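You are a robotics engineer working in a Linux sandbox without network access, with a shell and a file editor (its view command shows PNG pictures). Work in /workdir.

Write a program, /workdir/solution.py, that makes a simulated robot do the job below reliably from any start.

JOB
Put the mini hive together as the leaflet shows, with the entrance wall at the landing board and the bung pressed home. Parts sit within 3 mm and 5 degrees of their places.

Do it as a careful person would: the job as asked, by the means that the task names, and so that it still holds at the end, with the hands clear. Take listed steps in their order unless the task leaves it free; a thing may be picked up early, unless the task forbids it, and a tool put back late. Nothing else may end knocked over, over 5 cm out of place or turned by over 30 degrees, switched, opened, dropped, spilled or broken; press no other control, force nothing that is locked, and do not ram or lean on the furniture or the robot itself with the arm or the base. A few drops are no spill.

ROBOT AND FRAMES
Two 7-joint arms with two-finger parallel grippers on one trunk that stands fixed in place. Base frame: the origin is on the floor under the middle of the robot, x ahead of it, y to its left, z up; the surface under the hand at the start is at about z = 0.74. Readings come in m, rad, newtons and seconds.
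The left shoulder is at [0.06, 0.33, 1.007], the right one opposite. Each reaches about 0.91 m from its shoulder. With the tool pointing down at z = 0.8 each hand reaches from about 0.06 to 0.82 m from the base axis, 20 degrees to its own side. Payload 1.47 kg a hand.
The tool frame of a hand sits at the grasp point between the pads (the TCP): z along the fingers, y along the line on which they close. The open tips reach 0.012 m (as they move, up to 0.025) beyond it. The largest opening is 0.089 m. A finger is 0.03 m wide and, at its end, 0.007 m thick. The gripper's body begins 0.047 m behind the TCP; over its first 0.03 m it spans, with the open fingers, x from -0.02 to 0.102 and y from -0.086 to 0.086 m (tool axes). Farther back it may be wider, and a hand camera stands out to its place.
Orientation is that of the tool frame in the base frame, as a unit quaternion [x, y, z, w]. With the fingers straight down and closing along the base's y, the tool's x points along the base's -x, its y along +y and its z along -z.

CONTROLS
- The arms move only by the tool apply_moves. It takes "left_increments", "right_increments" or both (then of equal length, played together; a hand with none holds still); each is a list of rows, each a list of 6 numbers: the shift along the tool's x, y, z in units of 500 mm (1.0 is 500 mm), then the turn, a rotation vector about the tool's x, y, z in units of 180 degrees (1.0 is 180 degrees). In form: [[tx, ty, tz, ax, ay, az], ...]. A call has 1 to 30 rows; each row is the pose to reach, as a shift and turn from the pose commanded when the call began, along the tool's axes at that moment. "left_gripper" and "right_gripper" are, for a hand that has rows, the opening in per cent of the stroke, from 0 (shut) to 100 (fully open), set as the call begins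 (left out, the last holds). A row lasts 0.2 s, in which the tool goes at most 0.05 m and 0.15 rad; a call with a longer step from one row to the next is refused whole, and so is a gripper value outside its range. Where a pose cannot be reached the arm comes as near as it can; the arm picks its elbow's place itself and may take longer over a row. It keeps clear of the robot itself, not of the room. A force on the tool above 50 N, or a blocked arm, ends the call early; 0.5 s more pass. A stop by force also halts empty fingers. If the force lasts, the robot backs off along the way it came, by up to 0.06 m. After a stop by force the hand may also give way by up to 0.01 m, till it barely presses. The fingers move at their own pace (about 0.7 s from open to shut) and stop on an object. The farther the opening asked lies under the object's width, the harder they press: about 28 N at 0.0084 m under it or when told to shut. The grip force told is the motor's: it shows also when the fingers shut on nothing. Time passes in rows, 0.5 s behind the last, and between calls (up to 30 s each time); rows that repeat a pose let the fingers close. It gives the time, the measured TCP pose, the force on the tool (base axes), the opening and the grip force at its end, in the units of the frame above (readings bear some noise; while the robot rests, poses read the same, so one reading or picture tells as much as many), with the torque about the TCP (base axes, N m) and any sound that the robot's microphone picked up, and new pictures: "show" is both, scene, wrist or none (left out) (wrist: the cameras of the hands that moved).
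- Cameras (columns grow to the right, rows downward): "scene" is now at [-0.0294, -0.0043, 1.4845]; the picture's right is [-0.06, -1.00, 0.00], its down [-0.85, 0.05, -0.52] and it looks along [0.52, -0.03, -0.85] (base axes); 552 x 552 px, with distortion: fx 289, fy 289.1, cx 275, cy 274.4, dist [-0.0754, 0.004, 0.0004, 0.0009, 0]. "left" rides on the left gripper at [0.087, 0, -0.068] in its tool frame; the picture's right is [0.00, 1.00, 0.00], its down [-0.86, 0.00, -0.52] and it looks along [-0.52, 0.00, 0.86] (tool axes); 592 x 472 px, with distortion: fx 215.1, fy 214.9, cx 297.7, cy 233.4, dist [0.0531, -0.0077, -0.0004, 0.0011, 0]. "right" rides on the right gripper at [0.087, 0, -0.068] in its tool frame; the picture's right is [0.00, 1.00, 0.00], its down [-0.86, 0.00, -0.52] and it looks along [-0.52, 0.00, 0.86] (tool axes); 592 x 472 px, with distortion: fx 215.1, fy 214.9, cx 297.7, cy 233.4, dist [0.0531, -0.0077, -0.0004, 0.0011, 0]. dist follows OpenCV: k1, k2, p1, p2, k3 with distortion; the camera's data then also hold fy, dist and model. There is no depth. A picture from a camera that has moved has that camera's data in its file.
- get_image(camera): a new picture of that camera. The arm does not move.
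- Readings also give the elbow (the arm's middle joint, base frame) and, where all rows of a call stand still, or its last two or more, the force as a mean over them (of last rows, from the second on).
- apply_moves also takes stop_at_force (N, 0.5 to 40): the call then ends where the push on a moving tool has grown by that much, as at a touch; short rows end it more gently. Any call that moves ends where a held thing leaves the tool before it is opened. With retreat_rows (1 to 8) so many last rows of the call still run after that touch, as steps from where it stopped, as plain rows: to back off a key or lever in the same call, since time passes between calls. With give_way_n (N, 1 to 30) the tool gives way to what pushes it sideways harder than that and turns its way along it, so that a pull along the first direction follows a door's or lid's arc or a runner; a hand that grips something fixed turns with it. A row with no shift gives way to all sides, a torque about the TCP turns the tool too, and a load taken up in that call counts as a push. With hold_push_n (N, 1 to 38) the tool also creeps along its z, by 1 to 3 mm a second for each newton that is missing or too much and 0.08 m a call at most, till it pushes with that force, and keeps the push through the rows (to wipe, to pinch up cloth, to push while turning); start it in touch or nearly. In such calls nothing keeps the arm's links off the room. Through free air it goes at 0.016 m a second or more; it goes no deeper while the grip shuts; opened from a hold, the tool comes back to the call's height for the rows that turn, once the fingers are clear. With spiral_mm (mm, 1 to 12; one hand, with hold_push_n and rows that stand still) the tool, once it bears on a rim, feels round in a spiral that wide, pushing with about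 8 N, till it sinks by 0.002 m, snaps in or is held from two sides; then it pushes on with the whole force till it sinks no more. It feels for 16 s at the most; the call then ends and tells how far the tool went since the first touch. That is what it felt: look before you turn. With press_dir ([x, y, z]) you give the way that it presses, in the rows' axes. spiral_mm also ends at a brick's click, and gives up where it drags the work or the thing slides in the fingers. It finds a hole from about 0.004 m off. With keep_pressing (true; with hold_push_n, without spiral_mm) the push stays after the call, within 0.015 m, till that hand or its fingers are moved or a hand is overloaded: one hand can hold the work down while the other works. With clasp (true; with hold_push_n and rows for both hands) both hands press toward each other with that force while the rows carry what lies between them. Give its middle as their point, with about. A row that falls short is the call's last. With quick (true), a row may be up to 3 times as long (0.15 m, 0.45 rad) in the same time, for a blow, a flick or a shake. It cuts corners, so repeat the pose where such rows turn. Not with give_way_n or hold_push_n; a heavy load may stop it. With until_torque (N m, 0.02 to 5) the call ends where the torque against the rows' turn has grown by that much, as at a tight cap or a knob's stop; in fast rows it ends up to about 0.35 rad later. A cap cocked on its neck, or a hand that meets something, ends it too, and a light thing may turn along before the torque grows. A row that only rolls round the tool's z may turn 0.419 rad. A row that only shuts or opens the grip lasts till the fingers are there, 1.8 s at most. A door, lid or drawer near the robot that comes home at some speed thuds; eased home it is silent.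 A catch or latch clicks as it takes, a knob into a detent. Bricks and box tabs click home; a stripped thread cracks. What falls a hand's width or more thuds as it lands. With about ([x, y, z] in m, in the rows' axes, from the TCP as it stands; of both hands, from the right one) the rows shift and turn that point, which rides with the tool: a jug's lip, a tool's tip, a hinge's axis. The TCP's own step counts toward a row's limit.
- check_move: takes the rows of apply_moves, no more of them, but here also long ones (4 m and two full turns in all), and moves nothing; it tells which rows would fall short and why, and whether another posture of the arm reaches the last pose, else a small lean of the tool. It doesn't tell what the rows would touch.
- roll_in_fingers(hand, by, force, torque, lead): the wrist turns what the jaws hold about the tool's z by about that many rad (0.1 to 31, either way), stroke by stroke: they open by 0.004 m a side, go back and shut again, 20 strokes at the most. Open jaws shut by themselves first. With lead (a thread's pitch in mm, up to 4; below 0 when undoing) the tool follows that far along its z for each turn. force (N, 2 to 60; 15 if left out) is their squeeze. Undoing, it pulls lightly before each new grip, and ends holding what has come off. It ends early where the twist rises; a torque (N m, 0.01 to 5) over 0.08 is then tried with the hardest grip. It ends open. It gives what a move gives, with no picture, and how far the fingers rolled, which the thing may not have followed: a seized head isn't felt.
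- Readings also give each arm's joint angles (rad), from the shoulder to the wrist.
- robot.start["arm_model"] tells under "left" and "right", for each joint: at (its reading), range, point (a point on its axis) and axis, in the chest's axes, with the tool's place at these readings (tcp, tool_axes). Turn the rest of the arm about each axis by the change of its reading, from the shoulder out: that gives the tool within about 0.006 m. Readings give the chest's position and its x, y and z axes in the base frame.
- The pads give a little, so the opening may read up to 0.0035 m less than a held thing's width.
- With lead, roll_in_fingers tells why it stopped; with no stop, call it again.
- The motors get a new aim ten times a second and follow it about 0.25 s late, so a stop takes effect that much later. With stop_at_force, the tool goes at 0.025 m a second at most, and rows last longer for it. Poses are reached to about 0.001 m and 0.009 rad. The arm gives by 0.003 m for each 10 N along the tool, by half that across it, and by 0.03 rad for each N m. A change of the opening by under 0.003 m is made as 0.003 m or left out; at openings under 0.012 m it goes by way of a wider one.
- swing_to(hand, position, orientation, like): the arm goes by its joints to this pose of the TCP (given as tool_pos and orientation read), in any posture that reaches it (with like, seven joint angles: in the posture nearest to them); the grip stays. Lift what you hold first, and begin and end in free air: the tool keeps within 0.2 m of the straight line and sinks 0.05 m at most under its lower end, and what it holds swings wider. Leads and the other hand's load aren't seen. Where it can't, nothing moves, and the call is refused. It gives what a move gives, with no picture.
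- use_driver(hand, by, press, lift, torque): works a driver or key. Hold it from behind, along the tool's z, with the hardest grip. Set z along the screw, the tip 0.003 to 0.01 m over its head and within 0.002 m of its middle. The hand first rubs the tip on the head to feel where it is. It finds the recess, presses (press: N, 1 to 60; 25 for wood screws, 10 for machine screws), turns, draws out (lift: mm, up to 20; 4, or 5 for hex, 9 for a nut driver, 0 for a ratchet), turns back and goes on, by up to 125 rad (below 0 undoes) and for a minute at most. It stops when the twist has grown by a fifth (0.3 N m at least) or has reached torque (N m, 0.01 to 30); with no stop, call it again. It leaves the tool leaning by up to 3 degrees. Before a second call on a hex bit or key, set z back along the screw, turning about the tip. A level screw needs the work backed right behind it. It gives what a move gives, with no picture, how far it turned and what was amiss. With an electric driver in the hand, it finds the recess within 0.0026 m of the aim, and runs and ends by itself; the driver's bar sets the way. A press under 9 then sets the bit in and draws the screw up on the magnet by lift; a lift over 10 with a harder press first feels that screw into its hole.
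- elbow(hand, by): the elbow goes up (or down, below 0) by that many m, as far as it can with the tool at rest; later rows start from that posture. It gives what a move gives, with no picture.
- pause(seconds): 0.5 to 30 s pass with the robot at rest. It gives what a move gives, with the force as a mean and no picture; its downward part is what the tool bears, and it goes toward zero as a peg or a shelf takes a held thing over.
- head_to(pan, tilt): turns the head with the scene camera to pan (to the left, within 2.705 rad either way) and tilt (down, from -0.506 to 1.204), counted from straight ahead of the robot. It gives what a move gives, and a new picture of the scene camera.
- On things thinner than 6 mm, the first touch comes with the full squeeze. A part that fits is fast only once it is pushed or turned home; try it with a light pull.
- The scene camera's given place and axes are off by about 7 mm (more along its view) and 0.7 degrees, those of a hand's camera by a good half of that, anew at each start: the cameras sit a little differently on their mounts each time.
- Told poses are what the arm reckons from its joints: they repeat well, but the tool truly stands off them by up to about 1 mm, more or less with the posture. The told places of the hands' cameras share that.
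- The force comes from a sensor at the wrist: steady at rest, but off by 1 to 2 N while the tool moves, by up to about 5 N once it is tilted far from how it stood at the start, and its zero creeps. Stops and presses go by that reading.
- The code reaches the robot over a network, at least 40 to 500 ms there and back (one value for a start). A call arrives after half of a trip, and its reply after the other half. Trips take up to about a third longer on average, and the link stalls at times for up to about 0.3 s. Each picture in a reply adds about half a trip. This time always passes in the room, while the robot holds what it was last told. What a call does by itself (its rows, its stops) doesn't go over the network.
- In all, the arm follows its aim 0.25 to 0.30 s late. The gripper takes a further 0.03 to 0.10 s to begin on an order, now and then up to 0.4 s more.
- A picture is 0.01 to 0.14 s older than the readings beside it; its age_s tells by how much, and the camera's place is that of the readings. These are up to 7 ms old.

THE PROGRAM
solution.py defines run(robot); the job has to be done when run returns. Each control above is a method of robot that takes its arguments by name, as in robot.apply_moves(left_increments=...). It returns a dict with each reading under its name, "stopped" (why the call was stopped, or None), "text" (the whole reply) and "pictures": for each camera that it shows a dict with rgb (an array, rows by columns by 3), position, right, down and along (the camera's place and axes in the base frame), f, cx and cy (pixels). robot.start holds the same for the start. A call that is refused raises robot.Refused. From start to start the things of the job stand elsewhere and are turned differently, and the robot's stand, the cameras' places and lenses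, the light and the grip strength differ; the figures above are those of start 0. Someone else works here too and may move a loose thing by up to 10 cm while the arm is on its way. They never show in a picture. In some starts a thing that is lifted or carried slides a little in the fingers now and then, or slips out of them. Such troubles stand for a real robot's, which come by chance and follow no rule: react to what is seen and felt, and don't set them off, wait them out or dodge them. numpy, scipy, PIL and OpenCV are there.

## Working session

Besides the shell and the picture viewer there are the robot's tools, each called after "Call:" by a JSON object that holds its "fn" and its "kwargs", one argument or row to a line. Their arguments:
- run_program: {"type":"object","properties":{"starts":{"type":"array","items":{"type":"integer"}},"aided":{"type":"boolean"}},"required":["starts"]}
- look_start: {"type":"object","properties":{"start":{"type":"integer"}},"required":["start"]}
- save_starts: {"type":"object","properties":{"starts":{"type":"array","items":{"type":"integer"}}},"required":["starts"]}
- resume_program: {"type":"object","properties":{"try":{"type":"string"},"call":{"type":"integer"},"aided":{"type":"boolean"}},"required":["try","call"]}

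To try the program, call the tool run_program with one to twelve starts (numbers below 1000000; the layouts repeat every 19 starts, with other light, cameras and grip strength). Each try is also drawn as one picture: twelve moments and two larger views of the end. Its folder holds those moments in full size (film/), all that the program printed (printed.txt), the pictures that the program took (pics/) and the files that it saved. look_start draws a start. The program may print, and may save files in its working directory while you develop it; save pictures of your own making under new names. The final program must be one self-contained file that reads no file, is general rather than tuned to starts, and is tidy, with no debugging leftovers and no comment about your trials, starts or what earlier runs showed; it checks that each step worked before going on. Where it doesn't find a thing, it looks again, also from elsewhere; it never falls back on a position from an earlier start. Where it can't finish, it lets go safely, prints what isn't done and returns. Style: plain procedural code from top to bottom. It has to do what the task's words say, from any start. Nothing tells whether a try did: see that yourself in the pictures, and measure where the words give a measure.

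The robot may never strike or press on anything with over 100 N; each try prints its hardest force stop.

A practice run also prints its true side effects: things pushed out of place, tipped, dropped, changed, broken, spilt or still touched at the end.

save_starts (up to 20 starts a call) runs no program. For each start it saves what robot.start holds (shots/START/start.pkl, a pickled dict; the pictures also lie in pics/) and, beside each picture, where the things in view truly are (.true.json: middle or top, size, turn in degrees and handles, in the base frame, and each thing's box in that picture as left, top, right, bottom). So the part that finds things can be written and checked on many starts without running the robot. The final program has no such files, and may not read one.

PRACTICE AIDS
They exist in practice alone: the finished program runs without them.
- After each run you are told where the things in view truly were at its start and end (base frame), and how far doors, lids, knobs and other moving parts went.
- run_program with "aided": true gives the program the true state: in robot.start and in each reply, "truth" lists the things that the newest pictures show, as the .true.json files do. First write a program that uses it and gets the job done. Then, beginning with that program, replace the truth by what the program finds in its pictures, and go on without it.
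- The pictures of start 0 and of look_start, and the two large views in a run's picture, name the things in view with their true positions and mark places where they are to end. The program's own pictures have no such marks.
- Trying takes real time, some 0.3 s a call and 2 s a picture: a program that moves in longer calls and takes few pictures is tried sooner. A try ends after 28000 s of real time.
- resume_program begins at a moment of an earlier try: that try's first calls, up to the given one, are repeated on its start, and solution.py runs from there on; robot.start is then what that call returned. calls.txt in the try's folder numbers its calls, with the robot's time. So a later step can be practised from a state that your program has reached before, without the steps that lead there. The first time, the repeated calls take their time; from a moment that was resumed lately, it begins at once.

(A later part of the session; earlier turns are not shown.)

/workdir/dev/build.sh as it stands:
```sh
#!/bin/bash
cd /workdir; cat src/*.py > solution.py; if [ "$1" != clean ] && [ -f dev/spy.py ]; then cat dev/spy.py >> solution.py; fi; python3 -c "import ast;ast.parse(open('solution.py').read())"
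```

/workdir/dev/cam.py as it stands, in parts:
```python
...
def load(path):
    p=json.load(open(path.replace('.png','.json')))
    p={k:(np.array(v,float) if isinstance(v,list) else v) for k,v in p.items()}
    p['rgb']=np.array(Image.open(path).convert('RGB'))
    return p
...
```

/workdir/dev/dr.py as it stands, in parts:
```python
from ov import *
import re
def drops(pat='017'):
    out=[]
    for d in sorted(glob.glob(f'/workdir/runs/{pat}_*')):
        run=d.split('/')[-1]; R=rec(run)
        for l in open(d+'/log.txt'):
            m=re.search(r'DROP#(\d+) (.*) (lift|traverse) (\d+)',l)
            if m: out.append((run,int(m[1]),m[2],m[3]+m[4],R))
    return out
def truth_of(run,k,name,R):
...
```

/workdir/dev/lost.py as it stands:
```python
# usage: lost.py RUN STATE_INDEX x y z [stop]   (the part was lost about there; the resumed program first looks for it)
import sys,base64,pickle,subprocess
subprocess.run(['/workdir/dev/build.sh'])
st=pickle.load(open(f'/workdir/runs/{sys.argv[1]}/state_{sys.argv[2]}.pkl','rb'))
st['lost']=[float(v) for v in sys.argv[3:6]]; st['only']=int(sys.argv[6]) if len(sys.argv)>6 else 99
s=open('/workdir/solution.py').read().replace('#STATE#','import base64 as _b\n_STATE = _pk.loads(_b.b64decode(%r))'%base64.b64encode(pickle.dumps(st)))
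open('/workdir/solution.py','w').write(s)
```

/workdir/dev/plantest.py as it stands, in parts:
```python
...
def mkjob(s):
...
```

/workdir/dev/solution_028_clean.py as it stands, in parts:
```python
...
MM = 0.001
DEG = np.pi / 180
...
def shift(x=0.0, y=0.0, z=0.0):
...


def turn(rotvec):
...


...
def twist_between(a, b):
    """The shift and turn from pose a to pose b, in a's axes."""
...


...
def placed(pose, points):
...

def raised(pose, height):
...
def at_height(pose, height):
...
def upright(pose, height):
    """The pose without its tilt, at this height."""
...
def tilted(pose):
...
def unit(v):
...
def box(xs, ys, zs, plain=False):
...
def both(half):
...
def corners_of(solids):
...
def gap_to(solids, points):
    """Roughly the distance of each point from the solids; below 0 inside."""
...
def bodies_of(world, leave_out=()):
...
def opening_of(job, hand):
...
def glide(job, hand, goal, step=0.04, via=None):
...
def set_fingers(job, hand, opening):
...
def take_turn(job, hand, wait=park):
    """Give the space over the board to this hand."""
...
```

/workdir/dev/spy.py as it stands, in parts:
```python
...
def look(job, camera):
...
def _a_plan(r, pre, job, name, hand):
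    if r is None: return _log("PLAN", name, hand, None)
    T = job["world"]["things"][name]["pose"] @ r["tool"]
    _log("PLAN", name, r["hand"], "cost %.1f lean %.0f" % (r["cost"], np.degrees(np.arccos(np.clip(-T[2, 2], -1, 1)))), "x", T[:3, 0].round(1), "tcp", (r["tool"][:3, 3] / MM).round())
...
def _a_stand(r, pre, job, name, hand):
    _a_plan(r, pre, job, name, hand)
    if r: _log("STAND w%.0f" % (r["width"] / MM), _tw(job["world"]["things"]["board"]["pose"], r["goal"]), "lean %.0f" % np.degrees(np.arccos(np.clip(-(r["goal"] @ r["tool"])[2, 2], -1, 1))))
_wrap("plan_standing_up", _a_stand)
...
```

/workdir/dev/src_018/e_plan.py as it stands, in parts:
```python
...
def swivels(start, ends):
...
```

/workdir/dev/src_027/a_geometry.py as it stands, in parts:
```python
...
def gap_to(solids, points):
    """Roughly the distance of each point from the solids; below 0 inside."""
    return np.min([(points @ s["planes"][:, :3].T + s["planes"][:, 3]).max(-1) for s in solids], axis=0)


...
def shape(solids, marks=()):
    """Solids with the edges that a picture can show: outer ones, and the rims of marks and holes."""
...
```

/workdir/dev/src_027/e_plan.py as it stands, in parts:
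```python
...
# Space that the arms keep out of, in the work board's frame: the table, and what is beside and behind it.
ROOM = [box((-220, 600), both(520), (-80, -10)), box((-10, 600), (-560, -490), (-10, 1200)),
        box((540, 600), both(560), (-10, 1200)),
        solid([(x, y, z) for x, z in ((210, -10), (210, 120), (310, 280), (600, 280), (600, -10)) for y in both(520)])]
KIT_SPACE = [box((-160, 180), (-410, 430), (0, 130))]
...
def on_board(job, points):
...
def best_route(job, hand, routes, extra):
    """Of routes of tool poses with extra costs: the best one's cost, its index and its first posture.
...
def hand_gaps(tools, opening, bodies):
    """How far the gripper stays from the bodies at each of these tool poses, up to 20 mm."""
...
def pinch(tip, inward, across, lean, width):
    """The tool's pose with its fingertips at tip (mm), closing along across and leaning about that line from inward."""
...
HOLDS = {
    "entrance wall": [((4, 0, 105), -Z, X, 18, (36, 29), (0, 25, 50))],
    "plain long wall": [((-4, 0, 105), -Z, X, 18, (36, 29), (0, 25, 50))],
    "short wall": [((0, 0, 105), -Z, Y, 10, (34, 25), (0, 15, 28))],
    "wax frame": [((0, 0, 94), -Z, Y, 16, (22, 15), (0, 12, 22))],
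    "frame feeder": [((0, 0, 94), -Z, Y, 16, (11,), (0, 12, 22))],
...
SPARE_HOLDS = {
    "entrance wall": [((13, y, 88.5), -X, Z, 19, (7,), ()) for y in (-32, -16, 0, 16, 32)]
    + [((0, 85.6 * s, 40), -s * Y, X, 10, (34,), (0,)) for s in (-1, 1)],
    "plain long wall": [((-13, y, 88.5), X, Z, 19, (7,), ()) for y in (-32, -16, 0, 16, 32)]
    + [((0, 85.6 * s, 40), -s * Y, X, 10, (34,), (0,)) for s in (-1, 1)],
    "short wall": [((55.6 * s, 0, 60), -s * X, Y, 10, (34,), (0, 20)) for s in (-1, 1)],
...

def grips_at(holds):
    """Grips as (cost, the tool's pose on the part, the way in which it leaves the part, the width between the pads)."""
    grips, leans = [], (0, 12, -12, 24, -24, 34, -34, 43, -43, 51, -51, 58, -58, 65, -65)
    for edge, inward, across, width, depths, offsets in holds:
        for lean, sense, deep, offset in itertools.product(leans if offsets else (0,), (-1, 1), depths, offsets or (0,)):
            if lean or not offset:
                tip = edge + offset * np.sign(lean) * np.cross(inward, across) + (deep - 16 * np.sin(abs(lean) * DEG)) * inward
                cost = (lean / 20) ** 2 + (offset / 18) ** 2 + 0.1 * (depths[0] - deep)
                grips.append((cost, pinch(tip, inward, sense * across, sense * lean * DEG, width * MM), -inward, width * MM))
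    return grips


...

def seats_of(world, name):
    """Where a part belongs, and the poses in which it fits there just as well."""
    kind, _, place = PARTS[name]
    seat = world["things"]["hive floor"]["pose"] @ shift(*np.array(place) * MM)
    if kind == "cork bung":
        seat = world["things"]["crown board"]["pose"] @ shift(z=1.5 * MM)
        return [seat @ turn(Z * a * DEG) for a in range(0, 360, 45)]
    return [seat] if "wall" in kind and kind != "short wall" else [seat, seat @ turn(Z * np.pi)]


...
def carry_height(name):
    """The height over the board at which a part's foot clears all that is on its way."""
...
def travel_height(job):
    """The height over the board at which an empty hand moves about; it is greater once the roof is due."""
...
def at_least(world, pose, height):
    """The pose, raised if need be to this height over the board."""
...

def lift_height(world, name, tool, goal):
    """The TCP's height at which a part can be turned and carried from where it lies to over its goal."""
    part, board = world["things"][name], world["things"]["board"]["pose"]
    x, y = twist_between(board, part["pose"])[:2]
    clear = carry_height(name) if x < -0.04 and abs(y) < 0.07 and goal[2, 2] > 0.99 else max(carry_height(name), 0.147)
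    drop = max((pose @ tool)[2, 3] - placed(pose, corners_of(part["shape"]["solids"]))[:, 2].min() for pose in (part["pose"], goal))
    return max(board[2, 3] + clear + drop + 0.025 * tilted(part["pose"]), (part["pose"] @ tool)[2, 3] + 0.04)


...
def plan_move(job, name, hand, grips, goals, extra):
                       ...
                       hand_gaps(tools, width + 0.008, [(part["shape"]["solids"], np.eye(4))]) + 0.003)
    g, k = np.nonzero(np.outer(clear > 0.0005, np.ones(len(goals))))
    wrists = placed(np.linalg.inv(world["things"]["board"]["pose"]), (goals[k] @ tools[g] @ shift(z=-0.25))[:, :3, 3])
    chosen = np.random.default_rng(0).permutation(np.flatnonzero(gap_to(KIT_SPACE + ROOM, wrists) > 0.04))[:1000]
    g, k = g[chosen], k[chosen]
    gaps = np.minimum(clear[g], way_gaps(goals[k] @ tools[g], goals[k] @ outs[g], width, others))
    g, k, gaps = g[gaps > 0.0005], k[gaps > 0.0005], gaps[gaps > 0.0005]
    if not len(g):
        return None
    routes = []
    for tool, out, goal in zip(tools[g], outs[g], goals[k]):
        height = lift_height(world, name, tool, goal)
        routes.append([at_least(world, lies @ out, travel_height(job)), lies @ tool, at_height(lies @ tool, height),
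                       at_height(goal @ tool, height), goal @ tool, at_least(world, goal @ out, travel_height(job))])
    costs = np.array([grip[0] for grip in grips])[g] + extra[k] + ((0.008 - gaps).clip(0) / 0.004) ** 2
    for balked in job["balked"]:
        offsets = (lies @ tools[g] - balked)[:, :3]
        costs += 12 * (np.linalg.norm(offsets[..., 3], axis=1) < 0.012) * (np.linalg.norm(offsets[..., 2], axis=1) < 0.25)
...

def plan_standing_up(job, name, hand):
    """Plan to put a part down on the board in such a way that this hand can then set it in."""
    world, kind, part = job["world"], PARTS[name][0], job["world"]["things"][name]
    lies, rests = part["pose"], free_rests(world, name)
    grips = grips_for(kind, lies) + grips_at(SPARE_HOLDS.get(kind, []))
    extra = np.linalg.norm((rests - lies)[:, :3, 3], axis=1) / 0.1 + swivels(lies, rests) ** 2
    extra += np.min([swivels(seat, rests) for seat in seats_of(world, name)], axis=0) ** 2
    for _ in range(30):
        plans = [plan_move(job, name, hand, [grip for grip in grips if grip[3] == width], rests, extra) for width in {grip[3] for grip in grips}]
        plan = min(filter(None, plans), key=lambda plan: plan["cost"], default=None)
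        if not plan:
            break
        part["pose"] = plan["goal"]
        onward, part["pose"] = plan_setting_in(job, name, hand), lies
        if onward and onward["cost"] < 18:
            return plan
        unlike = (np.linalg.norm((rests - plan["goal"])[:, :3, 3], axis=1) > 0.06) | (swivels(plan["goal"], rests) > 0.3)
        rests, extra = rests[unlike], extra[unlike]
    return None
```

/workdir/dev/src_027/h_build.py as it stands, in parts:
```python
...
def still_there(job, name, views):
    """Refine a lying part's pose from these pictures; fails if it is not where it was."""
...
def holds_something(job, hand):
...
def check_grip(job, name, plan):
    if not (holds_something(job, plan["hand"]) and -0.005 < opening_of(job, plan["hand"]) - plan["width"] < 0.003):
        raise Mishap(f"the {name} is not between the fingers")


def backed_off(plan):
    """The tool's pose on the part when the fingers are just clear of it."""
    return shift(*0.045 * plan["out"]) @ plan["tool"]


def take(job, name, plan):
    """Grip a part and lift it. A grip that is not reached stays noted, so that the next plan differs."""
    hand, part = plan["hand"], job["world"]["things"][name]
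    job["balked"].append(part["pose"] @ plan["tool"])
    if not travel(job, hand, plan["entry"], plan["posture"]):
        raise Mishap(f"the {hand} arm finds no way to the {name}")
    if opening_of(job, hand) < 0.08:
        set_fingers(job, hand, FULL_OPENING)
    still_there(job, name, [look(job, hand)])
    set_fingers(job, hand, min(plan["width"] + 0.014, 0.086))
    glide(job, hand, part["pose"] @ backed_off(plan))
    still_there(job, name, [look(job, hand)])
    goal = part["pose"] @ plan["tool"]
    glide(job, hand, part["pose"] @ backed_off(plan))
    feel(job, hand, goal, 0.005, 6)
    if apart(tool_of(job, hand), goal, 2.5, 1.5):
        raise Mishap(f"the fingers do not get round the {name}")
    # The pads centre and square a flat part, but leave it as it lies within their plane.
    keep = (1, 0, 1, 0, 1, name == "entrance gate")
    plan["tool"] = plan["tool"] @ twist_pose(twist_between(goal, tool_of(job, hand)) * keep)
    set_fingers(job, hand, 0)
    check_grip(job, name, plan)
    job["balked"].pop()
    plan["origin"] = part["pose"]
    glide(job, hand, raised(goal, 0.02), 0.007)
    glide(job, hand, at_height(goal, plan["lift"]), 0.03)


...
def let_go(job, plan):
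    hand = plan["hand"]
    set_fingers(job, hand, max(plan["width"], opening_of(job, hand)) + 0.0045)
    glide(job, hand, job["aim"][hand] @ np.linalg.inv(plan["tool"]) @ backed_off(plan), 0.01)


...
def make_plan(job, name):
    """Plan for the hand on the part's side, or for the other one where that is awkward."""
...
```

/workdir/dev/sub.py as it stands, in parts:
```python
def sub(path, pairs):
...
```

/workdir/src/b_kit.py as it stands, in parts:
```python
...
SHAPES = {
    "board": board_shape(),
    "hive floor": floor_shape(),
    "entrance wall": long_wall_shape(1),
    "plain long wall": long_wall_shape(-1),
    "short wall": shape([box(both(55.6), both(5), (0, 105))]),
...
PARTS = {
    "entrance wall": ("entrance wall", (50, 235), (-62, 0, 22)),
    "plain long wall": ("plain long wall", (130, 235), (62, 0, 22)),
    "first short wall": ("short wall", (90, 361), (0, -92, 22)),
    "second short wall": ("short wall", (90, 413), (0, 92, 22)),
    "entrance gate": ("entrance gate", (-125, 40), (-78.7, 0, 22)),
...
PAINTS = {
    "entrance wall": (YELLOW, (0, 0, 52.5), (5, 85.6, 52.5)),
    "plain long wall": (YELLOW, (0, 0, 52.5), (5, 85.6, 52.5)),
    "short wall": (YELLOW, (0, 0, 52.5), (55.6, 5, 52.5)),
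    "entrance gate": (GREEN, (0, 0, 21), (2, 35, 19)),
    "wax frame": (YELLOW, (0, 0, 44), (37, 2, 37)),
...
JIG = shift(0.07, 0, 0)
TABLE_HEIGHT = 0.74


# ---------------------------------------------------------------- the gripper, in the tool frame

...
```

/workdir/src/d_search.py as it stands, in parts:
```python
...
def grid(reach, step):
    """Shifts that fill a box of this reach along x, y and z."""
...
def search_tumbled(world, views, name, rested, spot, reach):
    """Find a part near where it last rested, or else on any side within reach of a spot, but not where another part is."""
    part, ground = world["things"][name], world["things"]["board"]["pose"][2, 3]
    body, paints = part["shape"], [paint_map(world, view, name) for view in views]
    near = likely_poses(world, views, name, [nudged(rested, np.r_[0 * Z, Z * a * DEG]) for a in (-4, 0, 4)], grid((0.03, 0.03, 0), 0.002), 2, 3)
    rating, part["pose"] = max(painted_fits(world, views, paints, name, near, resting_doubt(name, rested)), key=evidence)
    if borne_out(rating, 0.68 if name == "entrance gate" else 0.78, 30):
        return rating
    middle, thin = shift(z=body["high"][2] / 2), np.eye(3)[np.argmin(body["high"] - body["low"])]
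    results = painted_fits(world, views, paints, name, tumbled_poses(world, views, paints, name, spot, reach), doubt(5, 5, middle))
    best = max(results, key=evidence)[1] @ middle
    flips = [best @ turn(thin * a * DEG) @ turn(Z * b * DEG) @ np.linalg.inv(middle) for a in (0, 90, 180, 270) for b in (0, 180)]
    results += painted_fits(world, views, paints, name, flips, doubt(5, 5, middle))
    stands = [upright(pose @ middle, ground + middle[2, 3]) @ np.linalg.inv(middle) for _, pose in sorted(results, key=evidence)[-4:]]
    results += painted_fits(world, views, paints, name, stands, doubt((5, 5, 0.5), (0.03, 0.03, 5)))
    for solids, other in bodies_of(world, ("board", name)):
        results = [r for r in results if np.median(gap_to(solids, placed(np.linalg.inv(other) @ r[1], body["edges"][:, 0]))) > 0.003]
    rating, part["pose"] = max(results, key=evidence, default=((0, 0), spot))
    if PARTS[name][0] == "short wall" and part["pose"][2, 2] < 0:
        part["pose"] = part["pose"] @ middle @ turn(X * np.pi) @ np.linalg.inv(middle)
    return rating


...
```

View /workdir/dev/v.png

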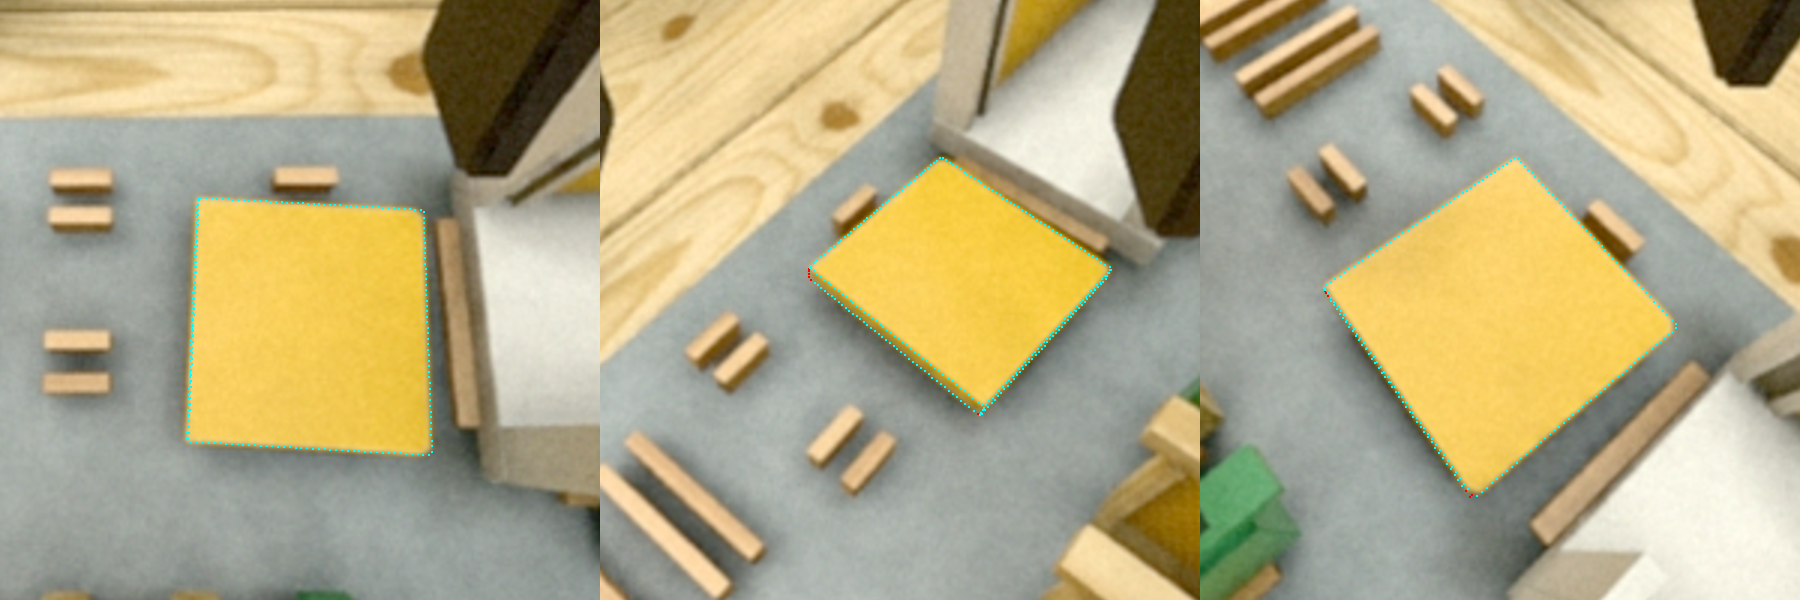

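```bash
cd /workdir/dev; export OMP_NUM_THREADS=1 OPENBLAS_NUM_THREADS=1; python3 - <<'E'
from sub import sub
import re
s=open('/workdir/src/e_plan.py').read()
a=s.index('def grips_at(holds):'); b=s.index('def seats_of(')
s=s[:a]+'''def new_grip(cost, tool, out, width):
    """The tool's pose on a part, its way out from there, the width between the pads and their gape on the way in."""
    return {"cost": cost, "tool": tool, "first": tool, "out": shift(*0.045 * out @ tool[:3, :3]), "width": width,
            "gape": min(width + 0.014, 0.086)}


def grips_at(holds):
    grips, leans = [], (0, 12, -12, 24, -24, 34, -34, 43, -43, 51, -51, 58, -58, 65, -65)
    for edge, inward, across, width, depths, offsets in holds:
        for lean, sense, deep, offset in itertools.product(leans if offsets else (0,), (-1, 1), depths, offsets or (0,)):
            if lean or not offset:
                tip = edge + offset * np.sign(lean) * np.cross(inward, across) + (deep - 16 * np.sin(abs(lean) * DEG)) * inward
                cost = (lean / 20) ** 2 + (offset / 18) ** 2 + 0.1 * (depths[0] - deep)
                grips.append(new_grip(cost, pinch(tip, inward, sense * across, sense * lean * DEG, width * MM), -inward, width * MM))
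    return grips


def grips_for(kind, pose):
    """The grips with which a part that lies at this pose can be set into the hive."""
    grips = grips_at(HOLDS.get(kind, []))
    if kind == "entrance gate":
        if abs(pose[2, 0]) > 0.7:
            grips += grips_at([((2 * s, 0, 22), -s * X, Y, 70, (3.2,), (0, -8)) for s in (-1, 1)])
        for lean, side in itertools.product(np.array((16, 22, 30, 38, 46)) * DEG, (-1, 1)):
            tip = np.array([side * (7.5 - 16 * np.cos(lean)), 0, 24 + 13 * np.tan(lean) - 16 * np.sin(lean)])
            grips.append(new_grip((lean / DEG - 26) ** 2 / 100, pinch(tip, -Z, side * Y, -lean, 0.07), Z, 70 * MM))
    elif kind == "cork bung":
        level = unit(np.cross(Z, pose[2, :3]))
        lines = (level, -level) if pose[2, 2] < np.cos(10 * DEG) else [turn(Z * a * DEG)[:3, 0] for a in range(0, 360, 45)]
        for across, lean, deep in itertools.product(lines, np.arange(-56, 57, 14) * DEG, (11, 8.5)):
            uphill = -np.sign(lean) * turn(across * lean)[:3, :3] @ np.cross(across, Z)
            tip = (19 - deep + 5 * np.sin(abs(lean))) * Z + 10 * uphill
            grips.append(new_grip(5 * lean ** 2 + 0.8 * (11 - deep), pinch(tip, -Z, across, lean, 0.036), pose[2, :3], 0.036))
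    return grips


def scoops(kind, pose):
    """Grips for a wall that lies flat: the tool comes in aslant at first, with one finger under an edge.

    As the wall is lifted, it swings into line with the fingers.
    """
    half, grips = np.array(PAINTS[kind][2]), []
    thin = np.eye(3)[half.argmin()]
    down, middle = thin * -np.sign(pose[2, :3] @ thin), half * Z
    for inward in (Z, -Z, np.cross(thin, Z), -np.cross(thin, Z)):
        along = np.cross(inward, down)
        offsets = [offset for offset in range(-60, 61, 15) if abs(offset) < abs(along @ half) - 16]
        for offset, slant, deep, sense in itertools.product(offsets, (20, 30, 38, 46, 54), (14, 10, 7, 5), (-1, 1)):
            edge, tilt = middle - inward * half + offset * along, turn(along * slant * DEG)[:3, :3]
            tip = edge + half * down + tilt @ ((deep - 1) * inward - 18 * down)
            tool = pinch(edge + deep * inward, inward, sense * down, 0, 0.01)
            grip = new_grip((slant / 30) ** 2 + (offset / 25) ** 2 + 0.5 * (14 - deep), tool, -inward, 0.01)
            if kind == "short wall" and inward[2] > 0:
                grip["tool"] = shift(z=0.105) @ turn(X * np.pi) @ tool
            grips.append({**grip, "first": pinch(tip, tilt @ inward, tilt @ down * sense, 0, 0.04), "gape": 0.04})
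    return grips


'''+s[b:]
a=s.index('def lift_height(')
s=s[:a]+'''def lift_height(world, name, grip, goal):
    """The TCP's height at which a part can be turned and carried from where it lies to over its goal."""
    part, board = world["things"][name], world["things"]["board"]["pose"]
    x, y = twist_between(board, part["pose"])[:2]
    clear = carry_height(name) if x < -0.04 and abs(y) < 0.07 and goal[2, 2] > 0.99 else max(carry_height(name), 0.147)
    start, corners = part["pose"] @ grip["first"], placed(np.linalg.inv(grip["tool"]), corners_of(part["shape"]["solids"]))
    drop = -min((corners @ tool[2, :3]).min() for tool in (start, goal @ grip["tool"]))
    return max(board[2, 3] + clear + drop + 0.025 * tilted(part["pose"]), start[2, 3] + 0.04)


def way_gaps(world, name, tools, outs, opening):
    """How far the gripper stays from all else at these poses on a part, and on its ways out from there and then up."""
    bodies, ends = bodies_of(world, [name]) + [(ROOM, world["things"]["board"]["pose"])], tools @ outs
    gaps = hand_gaps(tools, opening, bodies)
    for poses in ((tools + ends) / 2, ends, raised(ends, 0.04), raised(ends, 0.08)):
        aslant = ((ends - tools)[:, 2, 3] < 0.044) & (gaps > 0)
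        gaps[aslant] = np.minimum(gaps[aslant], hand_gaps(poses[aslant], opening, bodies) + 0.002)
    return gaps


def stacked(grips, key):
    return np.array([grip[key] for grip in grips])


def free_grips(world, name, grips):
    """Of grips with one gape, those that have room where the part lies, each with that room."""
    part, firsts = world["things"][name], stacked(grips, "first")
    itself = [(part["shape"]["solids"], np.eye(4))]
    rooms = np.min([way_gaps(world, name, part["pose"] @ firsts, stacked(grips, "out"), grips[0]["gape"]),
                    hand_gaps(firsts, grips[0]["gape"], itself) + 0.003,
                    hand_gaps(stacked(grips, "tool"), grips[0]["width"] + 0.008, itself) + 0.003], axis=0)
    return [{**grip, "room": room} for grip, room in zip(grips, rooms) if room > 0.0005]


def plan_move(job, name, hand, grips, goals, extra):
    """Choose among free grips of one width, goals with extra costs, and the arm's postures. None if there is no way."""
    world, lies = job["world"], job["world"]["things"][name]["pose"]
    if not grips:
        return None
    tools, (g, k) = stacked(grips, "tool"), np.nonzero(np.ones((len(grips), len(goals))))
    wrists = on_board(job, np.einsum("nij,nj->ni", goals[k, :3], (tools @ (0, 0, -0.25, 1))[g]))
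    chosen = np.random.default_rng(0).permutation(np.flatnonzero(gap_to(KIT_SPACE + ROOM, wrists) > 0.04))[:1000]
    g, k = g[chosen], k[chosen]
    gaps = np.minimum(stacked(grips, "room")[g], way_gaps(world, name, goals[k] @ tools[g], stacked(grips, "out")[g], grips[0]["width"]))
    g, k, gaps = g[gaps > 0.0005], k[gaps > 0.0005], gaps[gaps > 0.0005]
    if not len(g):
        return None
    routes = []
    for grip, goal in zip(np.array(grips)[g], goals[k]):
        start, end, height = lies @ grip["first"], goal @ grip["tool"], lift_height(world, name, grip, goal)
        routes.append([at_least(world, start @ grip["out"], travel_height(job)), start, at_height(start, height),
                       at_height(end, height), end, at_least(world, end @ grip["out"], travel_height(job))])
    routes = np.array(routes)
    costs = stacked(grips, "cost")[g] + extra[k] + ((0.008 - gaps).clip(0) / 0.004) ** 2
    for balked in job["balked"]:
        offsets = (routes[:, 1] - balked)[:, :3]
        costs += 12 * (np.linalg.norm(offsets[..., 3], axis=1) < 0.012) * (np.linalg.norm(offsets[..., 2], axis=1) < 0.25)
    cost, best, posture = best_route(job, hand, routes, costs)
    plan = {**grips[g[best]], "cost": cost, "hand": hand, "posture": posture, "entry": routes[best, 0],
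            "lift": routes[best, 2, 2, 3], "goal": goals[k[best]]}
    return plan if np.isfinite(cost) else None


def plan_setting_in(job, name, hand):
    world = job["world"]
    lies, seats = world["things"][name]["pose"], np.array(seats_of(world, name))
    turns = swivels(lies, seats)
    handy = (turns < max(100 * DEG, turns.min() + 0.2)) | tilted(lies)
    return plan_move(job, name, hand, free_grips(world, name, grips_for(PARTS[name][0], lies)), seats[handy], turns[handy] ** 2)


def free_rests(world, name):
    """The poses in which a part can stand on a free patch of the board. A wall may do so on any edge; the gate lies flat."""
    board, body, sides = world["things"]["board"]["pose"], world["things"][name]["shape"], [np.eye(4)]
    if name == "entrance gate":
        sides = [shift(z=0.002) @ turn(s * Y * np.pi / 2) for s in (-1, 1)]
    elif "wall" in name:
        half = np.array(PAINTS[PARTS[name][0]][2]) * MM
        turns = [turn(np.eye(3)[half.argmin()] * k * np.pi / 2) for k in range(4)]
        sides = [shift(z=abs(side[2, :3]) @ half) @ side @ shift(z=-half[2]) for side in turns]
    spots = np.array([shift(*spot) for spot in grid((0.16, 0.42, 0), 0.02)])
    rests = np.concatenate([spots @ turn(Z * a * DEG) @ side for a in range(0, 360, 30) for side in sides])
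    points = np.einsum("nij,pj->npi", rests[:, :3, :3], body["edges"][::8, 0]) + rests[:, None, :3, 3]
    free = (abs(points[..., :2]) < (0.175, 0.435)).all((1, 2))
    for rail in SHAPES["board"]["solids"][1:]:
        free[free] = gap_to([rail], points[free]).min(1) > 0.005
    for solids, pose in bodies_of(world, ("board", name)):
        free[free] = gap_to(solids, placed(np.linalg.inv(pose) @ board, points[free])).min(1) > 0.03
    return board @ rests[free]


def plan_standing_up(job, name, hand):
    """Plan to put a part down on the board in such a way that this hand can then set it in, or else upside down."""
    world, kind, part = job["world"], PARTS[name][0], job["world"]["things"][name]
    lies, rests = part["pose"], free_rests(world, name)
    grips = grips_for(kind, lies) + grips_at(SPARE_HOLDS.get(kind, [])) + (scoops(kind, lies) if "wall" in kind else [])
    groups = [free_grips(world, name, [grip for grip in grips if grip["gape"] == gape]) for gape in set(stacked(grips, "gape"))]
    extra = np.linalg.norm((rests - lies)[:, :3, 3], axis=1) / 0.1 + swivels(lies, rests) ** 2
    extra += np.min([swivels(seat, rests) for seat in seats_of(world, name)], axis=0) ** 2 + 8 * (1 - rests[:, 2, 2])
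    for _ in range(30):
        plan = min(filter(None, [plan_move(job, name, hand, group, rests, extra) for group in groups]), key=lambda plan: plan["cost"], default=None)
        if not plan or plan["goal"][2, 2] < -0.9:
            return plan
        part["pose"] = plan["goal"]
        onward, part["pose"] = plan_setting_in(job, name, hand), lies
        if onward and onward["cost"] < 18:
            return plan
        unlike = (np.linalg.norm((rests - plan["goal"])[:, :3, 3], axis=1) > 0.06) | (swivels(plan["goal"], rests) > 0.3)
        rests, extra = rests[unlike], extra[unlike]
    return None
'''+s[s.index('def plan_standing_up('):].split('    return None\n',1)[1]
open('/workdir/src/e_plan.py','w').write(s)
sub('src/h_build.py',[
('''    if not (holds_something(job, plan["hand"]) and -0.005 < opening_of(job, plan["hand"]) - plan["width"] < 0.003):''',
 '''    if not (holds_something(job, plan["hand"]) and plan["width"] - 0.005 < opening_of(job, plan["hand"]) < plan["gape"] - 0.01):'''),
('''def backed_off(plan):
    """The tool's pose on the part when the fingers are just clear of it."""
    return shift(*0.045 * plan["out"]) @ plan["tool"]


''',''),
('job["balked"].append(part["pose"] @ plan["tool"])','job["balked"].append(part["pose"] @ plan["first"])'),
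('''    set_fingers(job, hand, min(plan["width"] + 0.014, 0.086))
    glide(job, hand, part["pose"] @ backed_off(plan))
    still_there(job, name, [look(job, hand)])
    goal = part["pose"] @ plan["tool"]
    glide(job, hand, part["pose"] @ backed_off(plan))
''','''    set_fingers(job, hand, plan["gape"])
    glide(job, hand, part["pose"] @ plan["first"] @ plan["out"])
    still_there(job, name, [look(job, hand)])
    goal = part["pose"] @ plan["first"]
    glide(job, hand, goal @ plan["out"])
'''),
('''    keep = (1, 0, 1, 0, 1, name == "entrance gate")
''','''    keep, origin = (1, 0, 1, 0, 1, name == "entrance gate"), goal @ np.linalg.inv(plan["tool"])
'''),
('plan["origin"] = part["pose"]','plan["origin"] = origin'),
('''job["aim"][hand] @ np.linalg.inv(plan["tool"]) @ backed_off(plan), 0.01)''','''job["aim"][hand] @ plan["out"], 0.01)'''),
])
sub('src/d_search.py',[('''    rating, part["pose"] = max(results, key=evidence, default=((0, 0), spot))
''','''    results = [r for r in results if gap_to(GROUND, placed(np.linalg.inv(board) @ r[1], body["edges"][:, 0])).min() > -0.006]
    rating, part["pose"] = max(results, key=evidence, default=((0, 0), spot))
'''),('''part, ground = world["things"][name], world["things"]["board"]["pose"][2, 3]''','''part, board = world["things"][name], world["things"]["board"]["pose"]'''),
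('upright(pose @ middle, ground + middle[2, 3])','upright(pose @ middle, board[2, 3] + middle[2, 3])')])
sub('src/b_kit.py',[('TABLE_HEIGHT = 0.74\n','TABLE_HEIGHT = 0.74\n# The table and the work board on it, in the board\'s frame.\nGROUND = [box((-220, 600), both(520), (-80, -10)), box(both(180), both(440), (-80, 0))]\n')])
sub('src/e_plan.py',[('ROOM = [box((-220, 600), both(520), (-80, -10)), box((-10, 600), (-560, -490), (-10, 1200)),\n        box((540, 600), both(560), (-10, 1200)),','ROOM = [GROUND[0], box((-10, 600), (-560, -490), (-10, 1200)), box((540, 600), both(560), (-10, 1200)),')])
sub('dev/spy.py',[('T = job["world"]["things"][name]["pose"] @ r["tool"]','T = job["world"]["things"][name]["pose"] @ r["first"]'),
('"STAND w%.0f" % (r["width"] / MM)','"STAND w%.0f gape %.0f slant %.0f room %.1f" % (r["width"] / MM, r["gape"] / MM, np.degrees(np.arcsin(abs(r["first"][:3, 2] @ r["tool"][:3, 1]))), r["room"] / MM)')])
E
cat > wplan.py <<'E'
from plantest import *
from multiprocessing import Pool
def chain(job,name,n=4):
    w=job['world']; b=w['things']['board']['pose']; out=''
    for _ in range(n):
        t0=time.time()
        try: p=make_plan(job,name)
        except Mishap as m: return out+' | NONE %.0fs'%(time.time()-t0)
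        T=w['things'][name]['pose']@p['first']; G=p['goal']@p['tool']
        out+=' | %s c%.0f gape%.0f tcp%s sl%.0f room%.1f lean%.0f>%.0f %s %.0fs'%(p['hand'][0],p['cost'],p['gape']/MM,(p['tool'][:3,3]/MM).round().astype(int),np.degrees(np.arcsin(abs(p['first'][:3,2]@p['tool'][:3,1]))),p['room']/MM,np.degrees(np.arccos(-T[2,2])),np.degrees(np.arccos(np.clip(-G[2,2],-1,1))),'hive' if p['to hive'] else '%s up%.0f'%(np.round(twist_between(b,p['goal'])[:2]*1e3),p['goal'][2,2]),time.time()-t0)
        if p['to hive']: break
        w['things'][name]['pose']=p['goal']
    return out
def case(a):
    s,name,pose=a
    job=mkjob(s); w=job['world']
    for n in PARTS:
        if n==name: break
        w['things'][n]['pose']=seats_of(w,n)[0]
    take_turn(job,'left'); w['things'][name]['pose']=w['things']['board']['pose']@pose
    return '%d %s:'%(s,name)+chain(job,name)
if __name__=='__main__':
    A=shift(0.066,0.185,0.021)@turn(Z*87*DEG)@turn(Y*np.pi/2)@turn(Z*np.pi/2)@shift(z=-0.0525)
    A=shift(0.066,0.185,0.021)@turn(-Z*3*DEG)@turn(X*np.pi/2)@shift(z=-0.0525)
    B=shift(0.186,0.251,0.0095)@turn(Y*103*DEG)@shift(z=-0.0525)
    C=[(1,'second short wall',A),(9,'plain long wall',B),(4,'second short wall',A),(4,'plain long wall',B)]
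    with Pool(2) as P:
        for o in P.imap(case,C): print(o,flush=True)
E
python3 wplan.py
```

```text
1 second short wall: | l c10 gape40 tcp[-30   0 116] sl38 room0.9 lean52>0 [ 60. 220.] up1 42s | l c1 gape24 tcp[ 0  0 96] sl0 room7.0 lean0>0 hive 1s
9 plain long wall: | r c29 gape40 tcp[  0 -15 -11] sl38 room0.7 lean39>90 [-106.  -55.] up0 79s | r c7 gape32 tcp[-4 10 98] sl0 room7.0 lean66>24 hive 2s
4 second short wall: | l c10 gape40 tcp[  0   0 120] sl46 room3.3 lean44>0 [ 80. 320.] up1 39s | l c1 gape24 tcp[-5  0 99] sl0 room7.0 lean12>12 hive 2s
4 plain long wall: | l c36 gape40 tcp[  0   0 -15] sl54 room4.6 lean23>0 [ 80. 240.] up-1 54s | NONE 27s
```

```bash
cd /workdir; grep -c "def scoops" src/e_plan.py; python3 dev/lost.py 029_start96 3 0.5 0.05 0.9 1
```

```text
1
```

Call:
{"fn": "resume_program", "kwargs": {
  "try": "028_start96",
  "call": 125,
  "aided": true
}}

```text
start 96: the program ran to its end; ended at 395 s after 80 calls; force stops 0; side effects: none; picture: runs/031_start96/film.png
truly, at the start (base frame, m): entrance wall middle [0.474, 0.035, 0.802], turned -90.0 degrees; short wall middle [0.51, 0.213, 0.802], turned -90.0 degrees; plain long wall middle [0.546, 0.035, 0.802], turned 90.0 degrees; short wall middle [0.51, 0.161, 0.802], turned -90.0 degrees; wax frame middle [0.325, 0.205, 0.797], turned -90.0 degrees; wax frame middle [0.325, 0.149, 0.797], turned -90.0 degrees; wax frame middle [0.325, 0.093, 0.797], turned -90.0 degrees; wax frame middle [0.325, 0.037, 0.797], turned -90.0 degrees; frame feeder middle [0.325, -0.019, 0.797], turned -90.0 degrees; entrance gate middle [0.295, -0.16, 0.77], turned -90.0 degrees; crown board middle [0.323, -0.49, 0.761], turned -90.0 degrees; hive roof middle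 [0.51, -0.49, 0.791], turned -90.0 degrees; cork bung middle [0.269, -0.287, 0.759], turned 142.0 degrees; hive floor middle [0.471, -0.2, 0.813], turned -90.0 degrees; mini hive work board middle [0.42, -0.2, 0.753], turned -90.0 degrees; little blue t-shirt middle [0.736, 0.183, 0.775], its own corners (two of the hem, then the upper outer ends) [[0.661, 0.185, 0.742], [0.727, 0.19, 0.741], [0.789, 0.092, 0.741], [0.678, 0.265, 0.741]], the middle of its top edge [0.826, 0.16, 0.742], 21% lying open
truly, at the end (base frame, m): entrance wall middle [0.432, -0.201, 0.824], turned -90.0 degrees; short wall middle [0.49, -0.108, 0.824], turned -90.0 degrees; plain long wall middle [0.548, -0.201, 0.824], turned 90.0 degrees; short wall middle [0.49, -0.292, 0.824], turned -90.0 degrees; wax frame middle [0.325, 0.205, 0.797], turned -90.0 degrees; wax frame middle [0.325, 0.149, 0.797], turned -90.0 degrees; wax frame middle [0.325, 0.093, 0.797], turned -90.0 degrees; wax frame middle [0.325, 0.037, 0.797], turned -90.0 degrees; frame feeder middle [0.325, -0.019, 0.797], turned -90.0 degrees; entrance gate middle [0.295, -0.16, 0.77], turned -90.0 degrees; crown board middle [0.323, -0.49, 0.761], turned -90.0 degrees; hive roof middle [0.51, -0.49, 0.791], turned -90.0 degrees; cork bung middle [0.269, -0.287, 0.759], turned 142.0 degrees
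Stopped: enough. Not put in: entrance gate, first wax frame, second wax frame, third wax frame, fourth wax frame, frame feeder, crown board, cork bung, hive roof.
```

```bash
cd /workdir; cat runs/031_start96/log.txt | cut -c1-190 | grep -v "own \[" | head -50
```

```text
 125   220    TUMBLED#0 second short wall q0.97 n247 [485.7 -14.5 770.2] yaw 176.4 tilt 89.4 17.2s TRUE short wall [-0.3  0.5 -0.8] 90
 125   220 ==== STATE 3 second short wall
 127   241    fingers 0.0 -> 0.0 F [0.3, 0.9, -0.6]
 127   241 WATCH right watching [-215.5 -275.8 300.0 | -26.06 134.04 41.78] [-0.6 -0.6 -0.2  2.5  0.7  1.4  1.8]
 127   241 PLAN second short wall left None
 128   247 PLAN second short wall right None
 129   250 PLAN second short wall left None
 130   256    swing left
 130   256 PLAN second short wall right cost 0.4 lean 0 x [1. 0. 0.] tcp [ 0.  0. 96.]
 130   256 PLAN second short wall right cost 18.9 lean 35 x [ 1.  -0.1 -0. ] tcp [ 30.   0. 120.]
 130   256 STAND w10 gape 40 slant 54 room 3.0 [100.0 220.0 0.0 | 0.00 0.00 180.00] lean 0
 131   274 PLAN second short wall left cost 0.3 lean 0 x [1. 0. 0.] tcp [ 0.  0. 96.]
 131   274 PLAN second short wall left cost 9.8 lean 43 x [ 1.  -0.1 -0. ] tcp [  0.   0. 120.]
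 131   274 STAND w10 gape 40 slant 46 room 2.8 [60.0 220.0 0.0 | 0.00 0.00 180.00] lean 0
 134   294    fit#1 second short wall q0.90 n104 [-0.5 -0.2 -0.3 | 0.73 0.05 0.19]
 135   296    fingers 40.0 -> 39.5 F [-0.2, 0.1, 0.0]
 137   297    fit#2 second short wall q0.95 n134 [0.1 0.9 0.2 | -0.32 0.03 -0.12]
 139   301    lower free left 0.3 step 5 F [-0.1, -0.2, -0.1] M [0.0, 0.0, 0.01]
 140   302    fingers 0.0 -> 19.2 F [-0.8, 1.5, 5.8]
 146   310    fit#3 hive floor q0.86 n222 [0.8 0.1 0.2 | -0.01 0.00 0.29]
 146   310    search#4 second short wall q0.89 n67 [478.1  18.3 922.6] yaw -179.5 tilt 1.7 0.2s
 146   310    fit#5 second short wall q0.89 n66 [2.7 1.9 0.4 | 1.10 -1.23 0.07]
 146   310    off seat [1.5 2.3 172.4 | 1.44 -0.74 0.45] 
 148   312    fit#6 hive floor q0.90 n228 [0.2 0.1 0.7 | -0.00 -0.05 0.31]
 148   312    search#7 second short wall q0.93 n65 [478.2  20.3 790.5] yaw -179.5 tilt 0.2 0.3s
 148   312    fit#8 second short wall q0.93 n64 [2.8 2.3 0.3 | 1.24 -1.24 0.15]
 148   312    off seat [1.5 0.4 40.2 | 0.10 -0.17 0.43] 
 150   317    lower TOUCH left 5.9 step 1 F [-0.1, -0.2, 0.1] M [-0.05, 0.02, 0.02]
 151   318    fingers 14.5 -> 14.0 F [-0.1, 0.1, -0.3]
 155   326    swing left
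 157   334    swing left
 159   340    swing left
 160   340    TUMBLED#9 second short wall q0.90 n181 [481.4  20.7 802.5] yaw -179.7 tilt 0.0 1.3s TRUE short wall [0.4 0.7 0.5] 0
 162   344    fingers 0.0 -> 0.0 F [0.3, 1.2, -0.6]
 162   344 PLAN second short wall left cost 0.2 lean 0 x [-1. -0. -0.] tcp [ 0.  0. 96.]
 164   347    fit#10 second short wall q0.97 n50 [0.4 0.0 -0.1 | 0.00 -0.01 0.13]
 165   349    fingers 24.0 -> 23.9 F [-0.4, -0.1, -0.2]
 167   350    fit#11 second short wall q0.96 n77 [-0.4 -0.3 -0.4 | -0.01 -0.00 -0.01]
 169   354    lower free left -0.7 step 5 F [-0.6, 0.2, -0.4] M [-0.03, -0.08, 0.0]
 170   355    fingers 0.0 -> 9.9 F [-0.2, 0.1, -0.2]
 175   360    fit#12 hive floor q0.79 n283 [-0.7 -0.0 -1.6 | 0.04 -0.06 -0.29]
 175   360    fit#13 hive floor q0.88 n285 [-0.0 -0.0 0.0 | 0.00 0.00 0.00]
 175   360    search#14 second short wall q0.82 n158 [ 490.8 -107.7  897.3] yaw -179.6 tilt 0.2 0.5s
 175   360    fit#15 second short wall q0.82 n158 [-0.2 -0.3 0.3 | -0.03 0.00 0.07]
 175   360    off seat [-1.4 -0.1 125.0 | -0.17 0.00 0.29] 
 177   363    lower free left -1.3 step 5 F [-0.4, 0.2, -0.8] M [-0.03, -0.05, 0.0]
 179   363    fit#16 hive floor q0.80 n297 [0.2 0.1 -0.4 | 0.04 -0.04 0.04]
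 179   363    fit#17 hive floor q0.89 n281 [-0.0 -0.0 0.0 | -0.00 0.00 0.00]
 179   363    search#18 second short wall q0.79 n155 [ 490.2 -107.5  882.1] yaw -179.6 tilt 0.2 0.6s
 179   363    fit#19 second short wall q0.79 n155 [-0.0 -0.3 0.4 | -0.04 -0.03 0.05]
```

```bash
cd /workdir/dev; export OMP_NUM_THREADS=1 OPENBLAS_NUM_THREADS=1; cat > wcases.py <<'E'
from dr import *
import os
C=[]
for run,k,name,how,R in drops():
    f=f'/workdir/dev/gt/{run}_{k}.pkl'
    if 'wall' in name and os.path.exists(f):
        p=np.linalg.inv(R[k]['poses']['board'])@pickle.load(open(f,'rb'))
        if p[2,2]<0.99:
            C.append((int(run[9:]),name,p)); print(run,k,name,how,(p@(0,0,0.0525,1))[:3]*1e3,'up-in-part',p[2,:3],'Zdir',p[:3,2])
C.append((1,'second short wall',shift(0.066,0.185,0.021)@turn(-Z*3*DEG)@turn(X*np.pi/2)@shift(z=-0.0525)))
for s in (9,4): C.append((s,'plain long wall',shift(0.186,0.251,0.0095)@turn(Y*103*DEG)@shift(z=-0.0525)))
pickle.dump(C,open('wcases.pkl','wb'))
E
python3 wcases.py; cat > wprof.py <<'E'
from wplan import *
import cProfile,pstats
C=pickle.load(open('wcases.pkl','rb'))
cProfile.run('print(case(C[-1]))','/tmp/p'); pstats.Stats('/tmp/p').sort_stats('cumtime').print_stats(18)
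E
python3 wprof.py | cut -c1-220 | grep -v "^$"
```

```text
017_start0 56 entrance wall lift101 [  1.31 235.2   14.51] up-in-part [ 0.99  0.   -0.16] Zdir [-0.99 -0.01 -0.16]
017_start0 59 plain long wall traverse75 [ 55.36 200.52  34.38] up-in-part [ 0.98 -0.1   0.14] Zdir [-0.46  0.87  0.14]
017_start11 57 entrance wall lift102 [  2.41 235.09  14.26] up-in-part [ 0.99  0.   -0.16] Zdir [-0.99 -0.   -0.16]
017_start11 60 plain long wall traverse59 [227.67 207.54   0.09] up-in-part [-1.    0.06 -0.03] Zdir [ 0.63  0.78 -0.03]
017_start15 56 entrance wall traverse79 [ 81.89 158.42  54.77] up-in-part [-0.72 -0.1   0.68] Zdir [0.73 0.03 0.68]
017_start17 59 plain long wall traverse83 [101.74 185.02  63.33] up-in-part [ 0.7  -0.32  0.64] Zdir [-0.64  0.43  0.64]
017_start2 59 plain long wall traverse79 [240.85 206.78   0.48] up-in-part [-1.    0.05 -0.02] Zdir [ 0.56  0.83 -0.02]
017_start4 56 entrance wall traverse72 [ 14.99 178.59  50.86] up-in-part [-0.26  0.01  0.97] Zdir [ 0.22 -0.14  0.97]
017_start8 56 entrance wall traverse74 [ 82.47 161.02  54.64] up-in-part [-0.71 -0.12  0.7 ] Zdir [0.71 0.04 0.7 ]
4 plain long wall: | l c36 gape40 tcp[  0   0 -15] sl54 room4.6 lean23>0 [ 80. 240.] up-1 51s | NONE 25s
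Wed Dec 30 21:24:57 2026    /tmp/p
         5932072 function calls (5932057 primitive calls) in 76.873 seconds
   Ordered by: cumulative time
   List reduced from 294 to 18 due to restriction <18>
   ncalls  tottime  percall  cumtime  percall filename:lineno(function)
        1    0.000    0.000   76.873   76.873 {built-in method builtins.exec}
        1    0.000    0.000   76.872   76.872 <string>:1(<module>)
        1    0.000    0.000   76.872   76.872 /workdir/dev/wplan.py:14(case)
        1    0.000    0.000   76.613   76.613 /workdir/dev/wplan.py:3(chain)
        2    0.003    0.001   76.612   38.306 <string>:1606(make_plan)
        4    0.006    0.001   70.428   17.607 <string>:1078(plan_standing_up)
     8199   17.018    0.002   45.832    0.006 <string>:134(gap_to)
        4    1.392    0.348   39.460    9.865 <string>:1058(free_rests)
   265352   33.036    0.000   33.036    0.000 {method 'reduce' of 'numpy.ufunc' objects}
    33082    0.044    0.000   27.122    0.001 {method 'max' of 'numpy.ndarray' objects}
      201    3.493    0.017   25.439    0.127 <string>:853(hand_gaps)
       31    0.025    0.001   21.625    0.698 <string>:997(way_gaps)
       35    0.019    0.001   17.398    0.497 <string>:1021(plan_move)
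       23    0.013    0.001   16.314    0.709 <string>:1011(free_grips)
       19    0.009    0.000   10.084    0.531 <string>:827(best_route)
       59    0.043    0.001    7.271    0.123 <string>:815(rehearse)
        9    0.002    0.000    7.003    0.778 <string>:1050(plan_setting_in)
```

```bash
cd /workdir/dev; export OMP_NUM_THREADS=1 OPENBLAS_NUM_THREADS=1; python3 - <<'E'
from sub import sub
sub('src/a_geometry.py',[('''    return np.min([(points @ s["planes"][:, :3].T + s["planes"][:, 3]).max(-1) for s in solids], axis=0)''',
'''    columns = points.reshape(-1, 3).T
    gaps = np.min([(s["planes"][:, :3] @ columns + s["planes"][:, 3:]).max(0) for s in solids], axis=0)
    return gaps.reshape(points.shape[:-1])''')])
sub('src/e_plan.py',[('''((13, y, 88.5), -X, Z, 19, (7,), ()) for y in (-32, -16, 0, 16, 32)]''','''((13, y, 88.5), -X, Z, 19, (7,), (0,)) for y in (-32, -16, 0, 16, 32)]'''),
('''((-13, y, 88.5), X, Z, 19, (7,), ()) for y in (-32, -16, 0, 16, 32)]''','''((-13, y, 88.5), X, Z, 19, (7,), (0,)) for y in (-32, -16, 0, 16, 32)]''')])
E
cat > wall.py <<'E'
from wplan import *
C=pickle.load(open(sys.argv[1],'rb'))
ix=list(map(int,sys.argv[2:])) or range(len(C))
with Pool(2) as P:
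    for i,o in zip(ix,P.imap(case,[C[i] for i in ix])): print(i,o,flush=True)
E
python3 wall.py wcases.pkl
```

```text
0 0 entrance wall: | NONE 18s
1 0 plain long wall: | l c9 gape40 tcp[  0  15 116] sl54 room2.1 lean28>0 [120. 220.] up1 28s | l c1 gape32 tcp[-4  0 94] sl0 room7.0 lean0>0 hive 1s
2 11 entrance wall: | NONE 18s
3 11 plain long wall: | NONE 16s
4 15 entrance wall: | l c11 gape40 tcp[  0 -30 123] sl46 room2.3 lean6>0 [  0. 220.] up1 33s | l c0 gape32 tcp[ 4  0 94] sl0 room7.0 lean0>0 hive 1s
5 17 plain long wall: | r c2 gape32 tcp[-4  0 94] sl0 room6.6 lean51>0 hive 3s
6 2 plain long wall: | NONE 17s
7 4 entrance wall: | r c3 gape32 tcp[ 4 -5 97] sl0 room7.0 lean19>12 hive 2s
8 8 entrance wall: | r c16 gape40 tcp[   0 -103   68] sl38 room2.0 lean58>90 [-120.  -80.] up1 73s | r c1 gape32 tcp[ 4  0 94] sl0 room7.0 lean0>0 hive 1s
9 1 second short wall: | l c10 gape40 tcp[-30   0 116] sl38 room0.9 lean52>0 [ 60. 220.] up1 22s | l c1 gape24 tcp[ 0  0 96] sl0 room7.0 lean0>0 hive 1s
10 9 plain long wall: | r c29 gape40 tcp[  0 -15 -11] sl38 room0.7 lean39>90 [-106.  -55.] up0 48s | r c7 gape32 tcp[-4 10 98] sl0 room7.0 lean66>24 hive 2s
11 4 plain long wall: | l c36 gape40 tcp[  0   0 -15] sl54 room4.6 lean23>0 [ 80. 240.] up-1 32s | NONE 12s
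```

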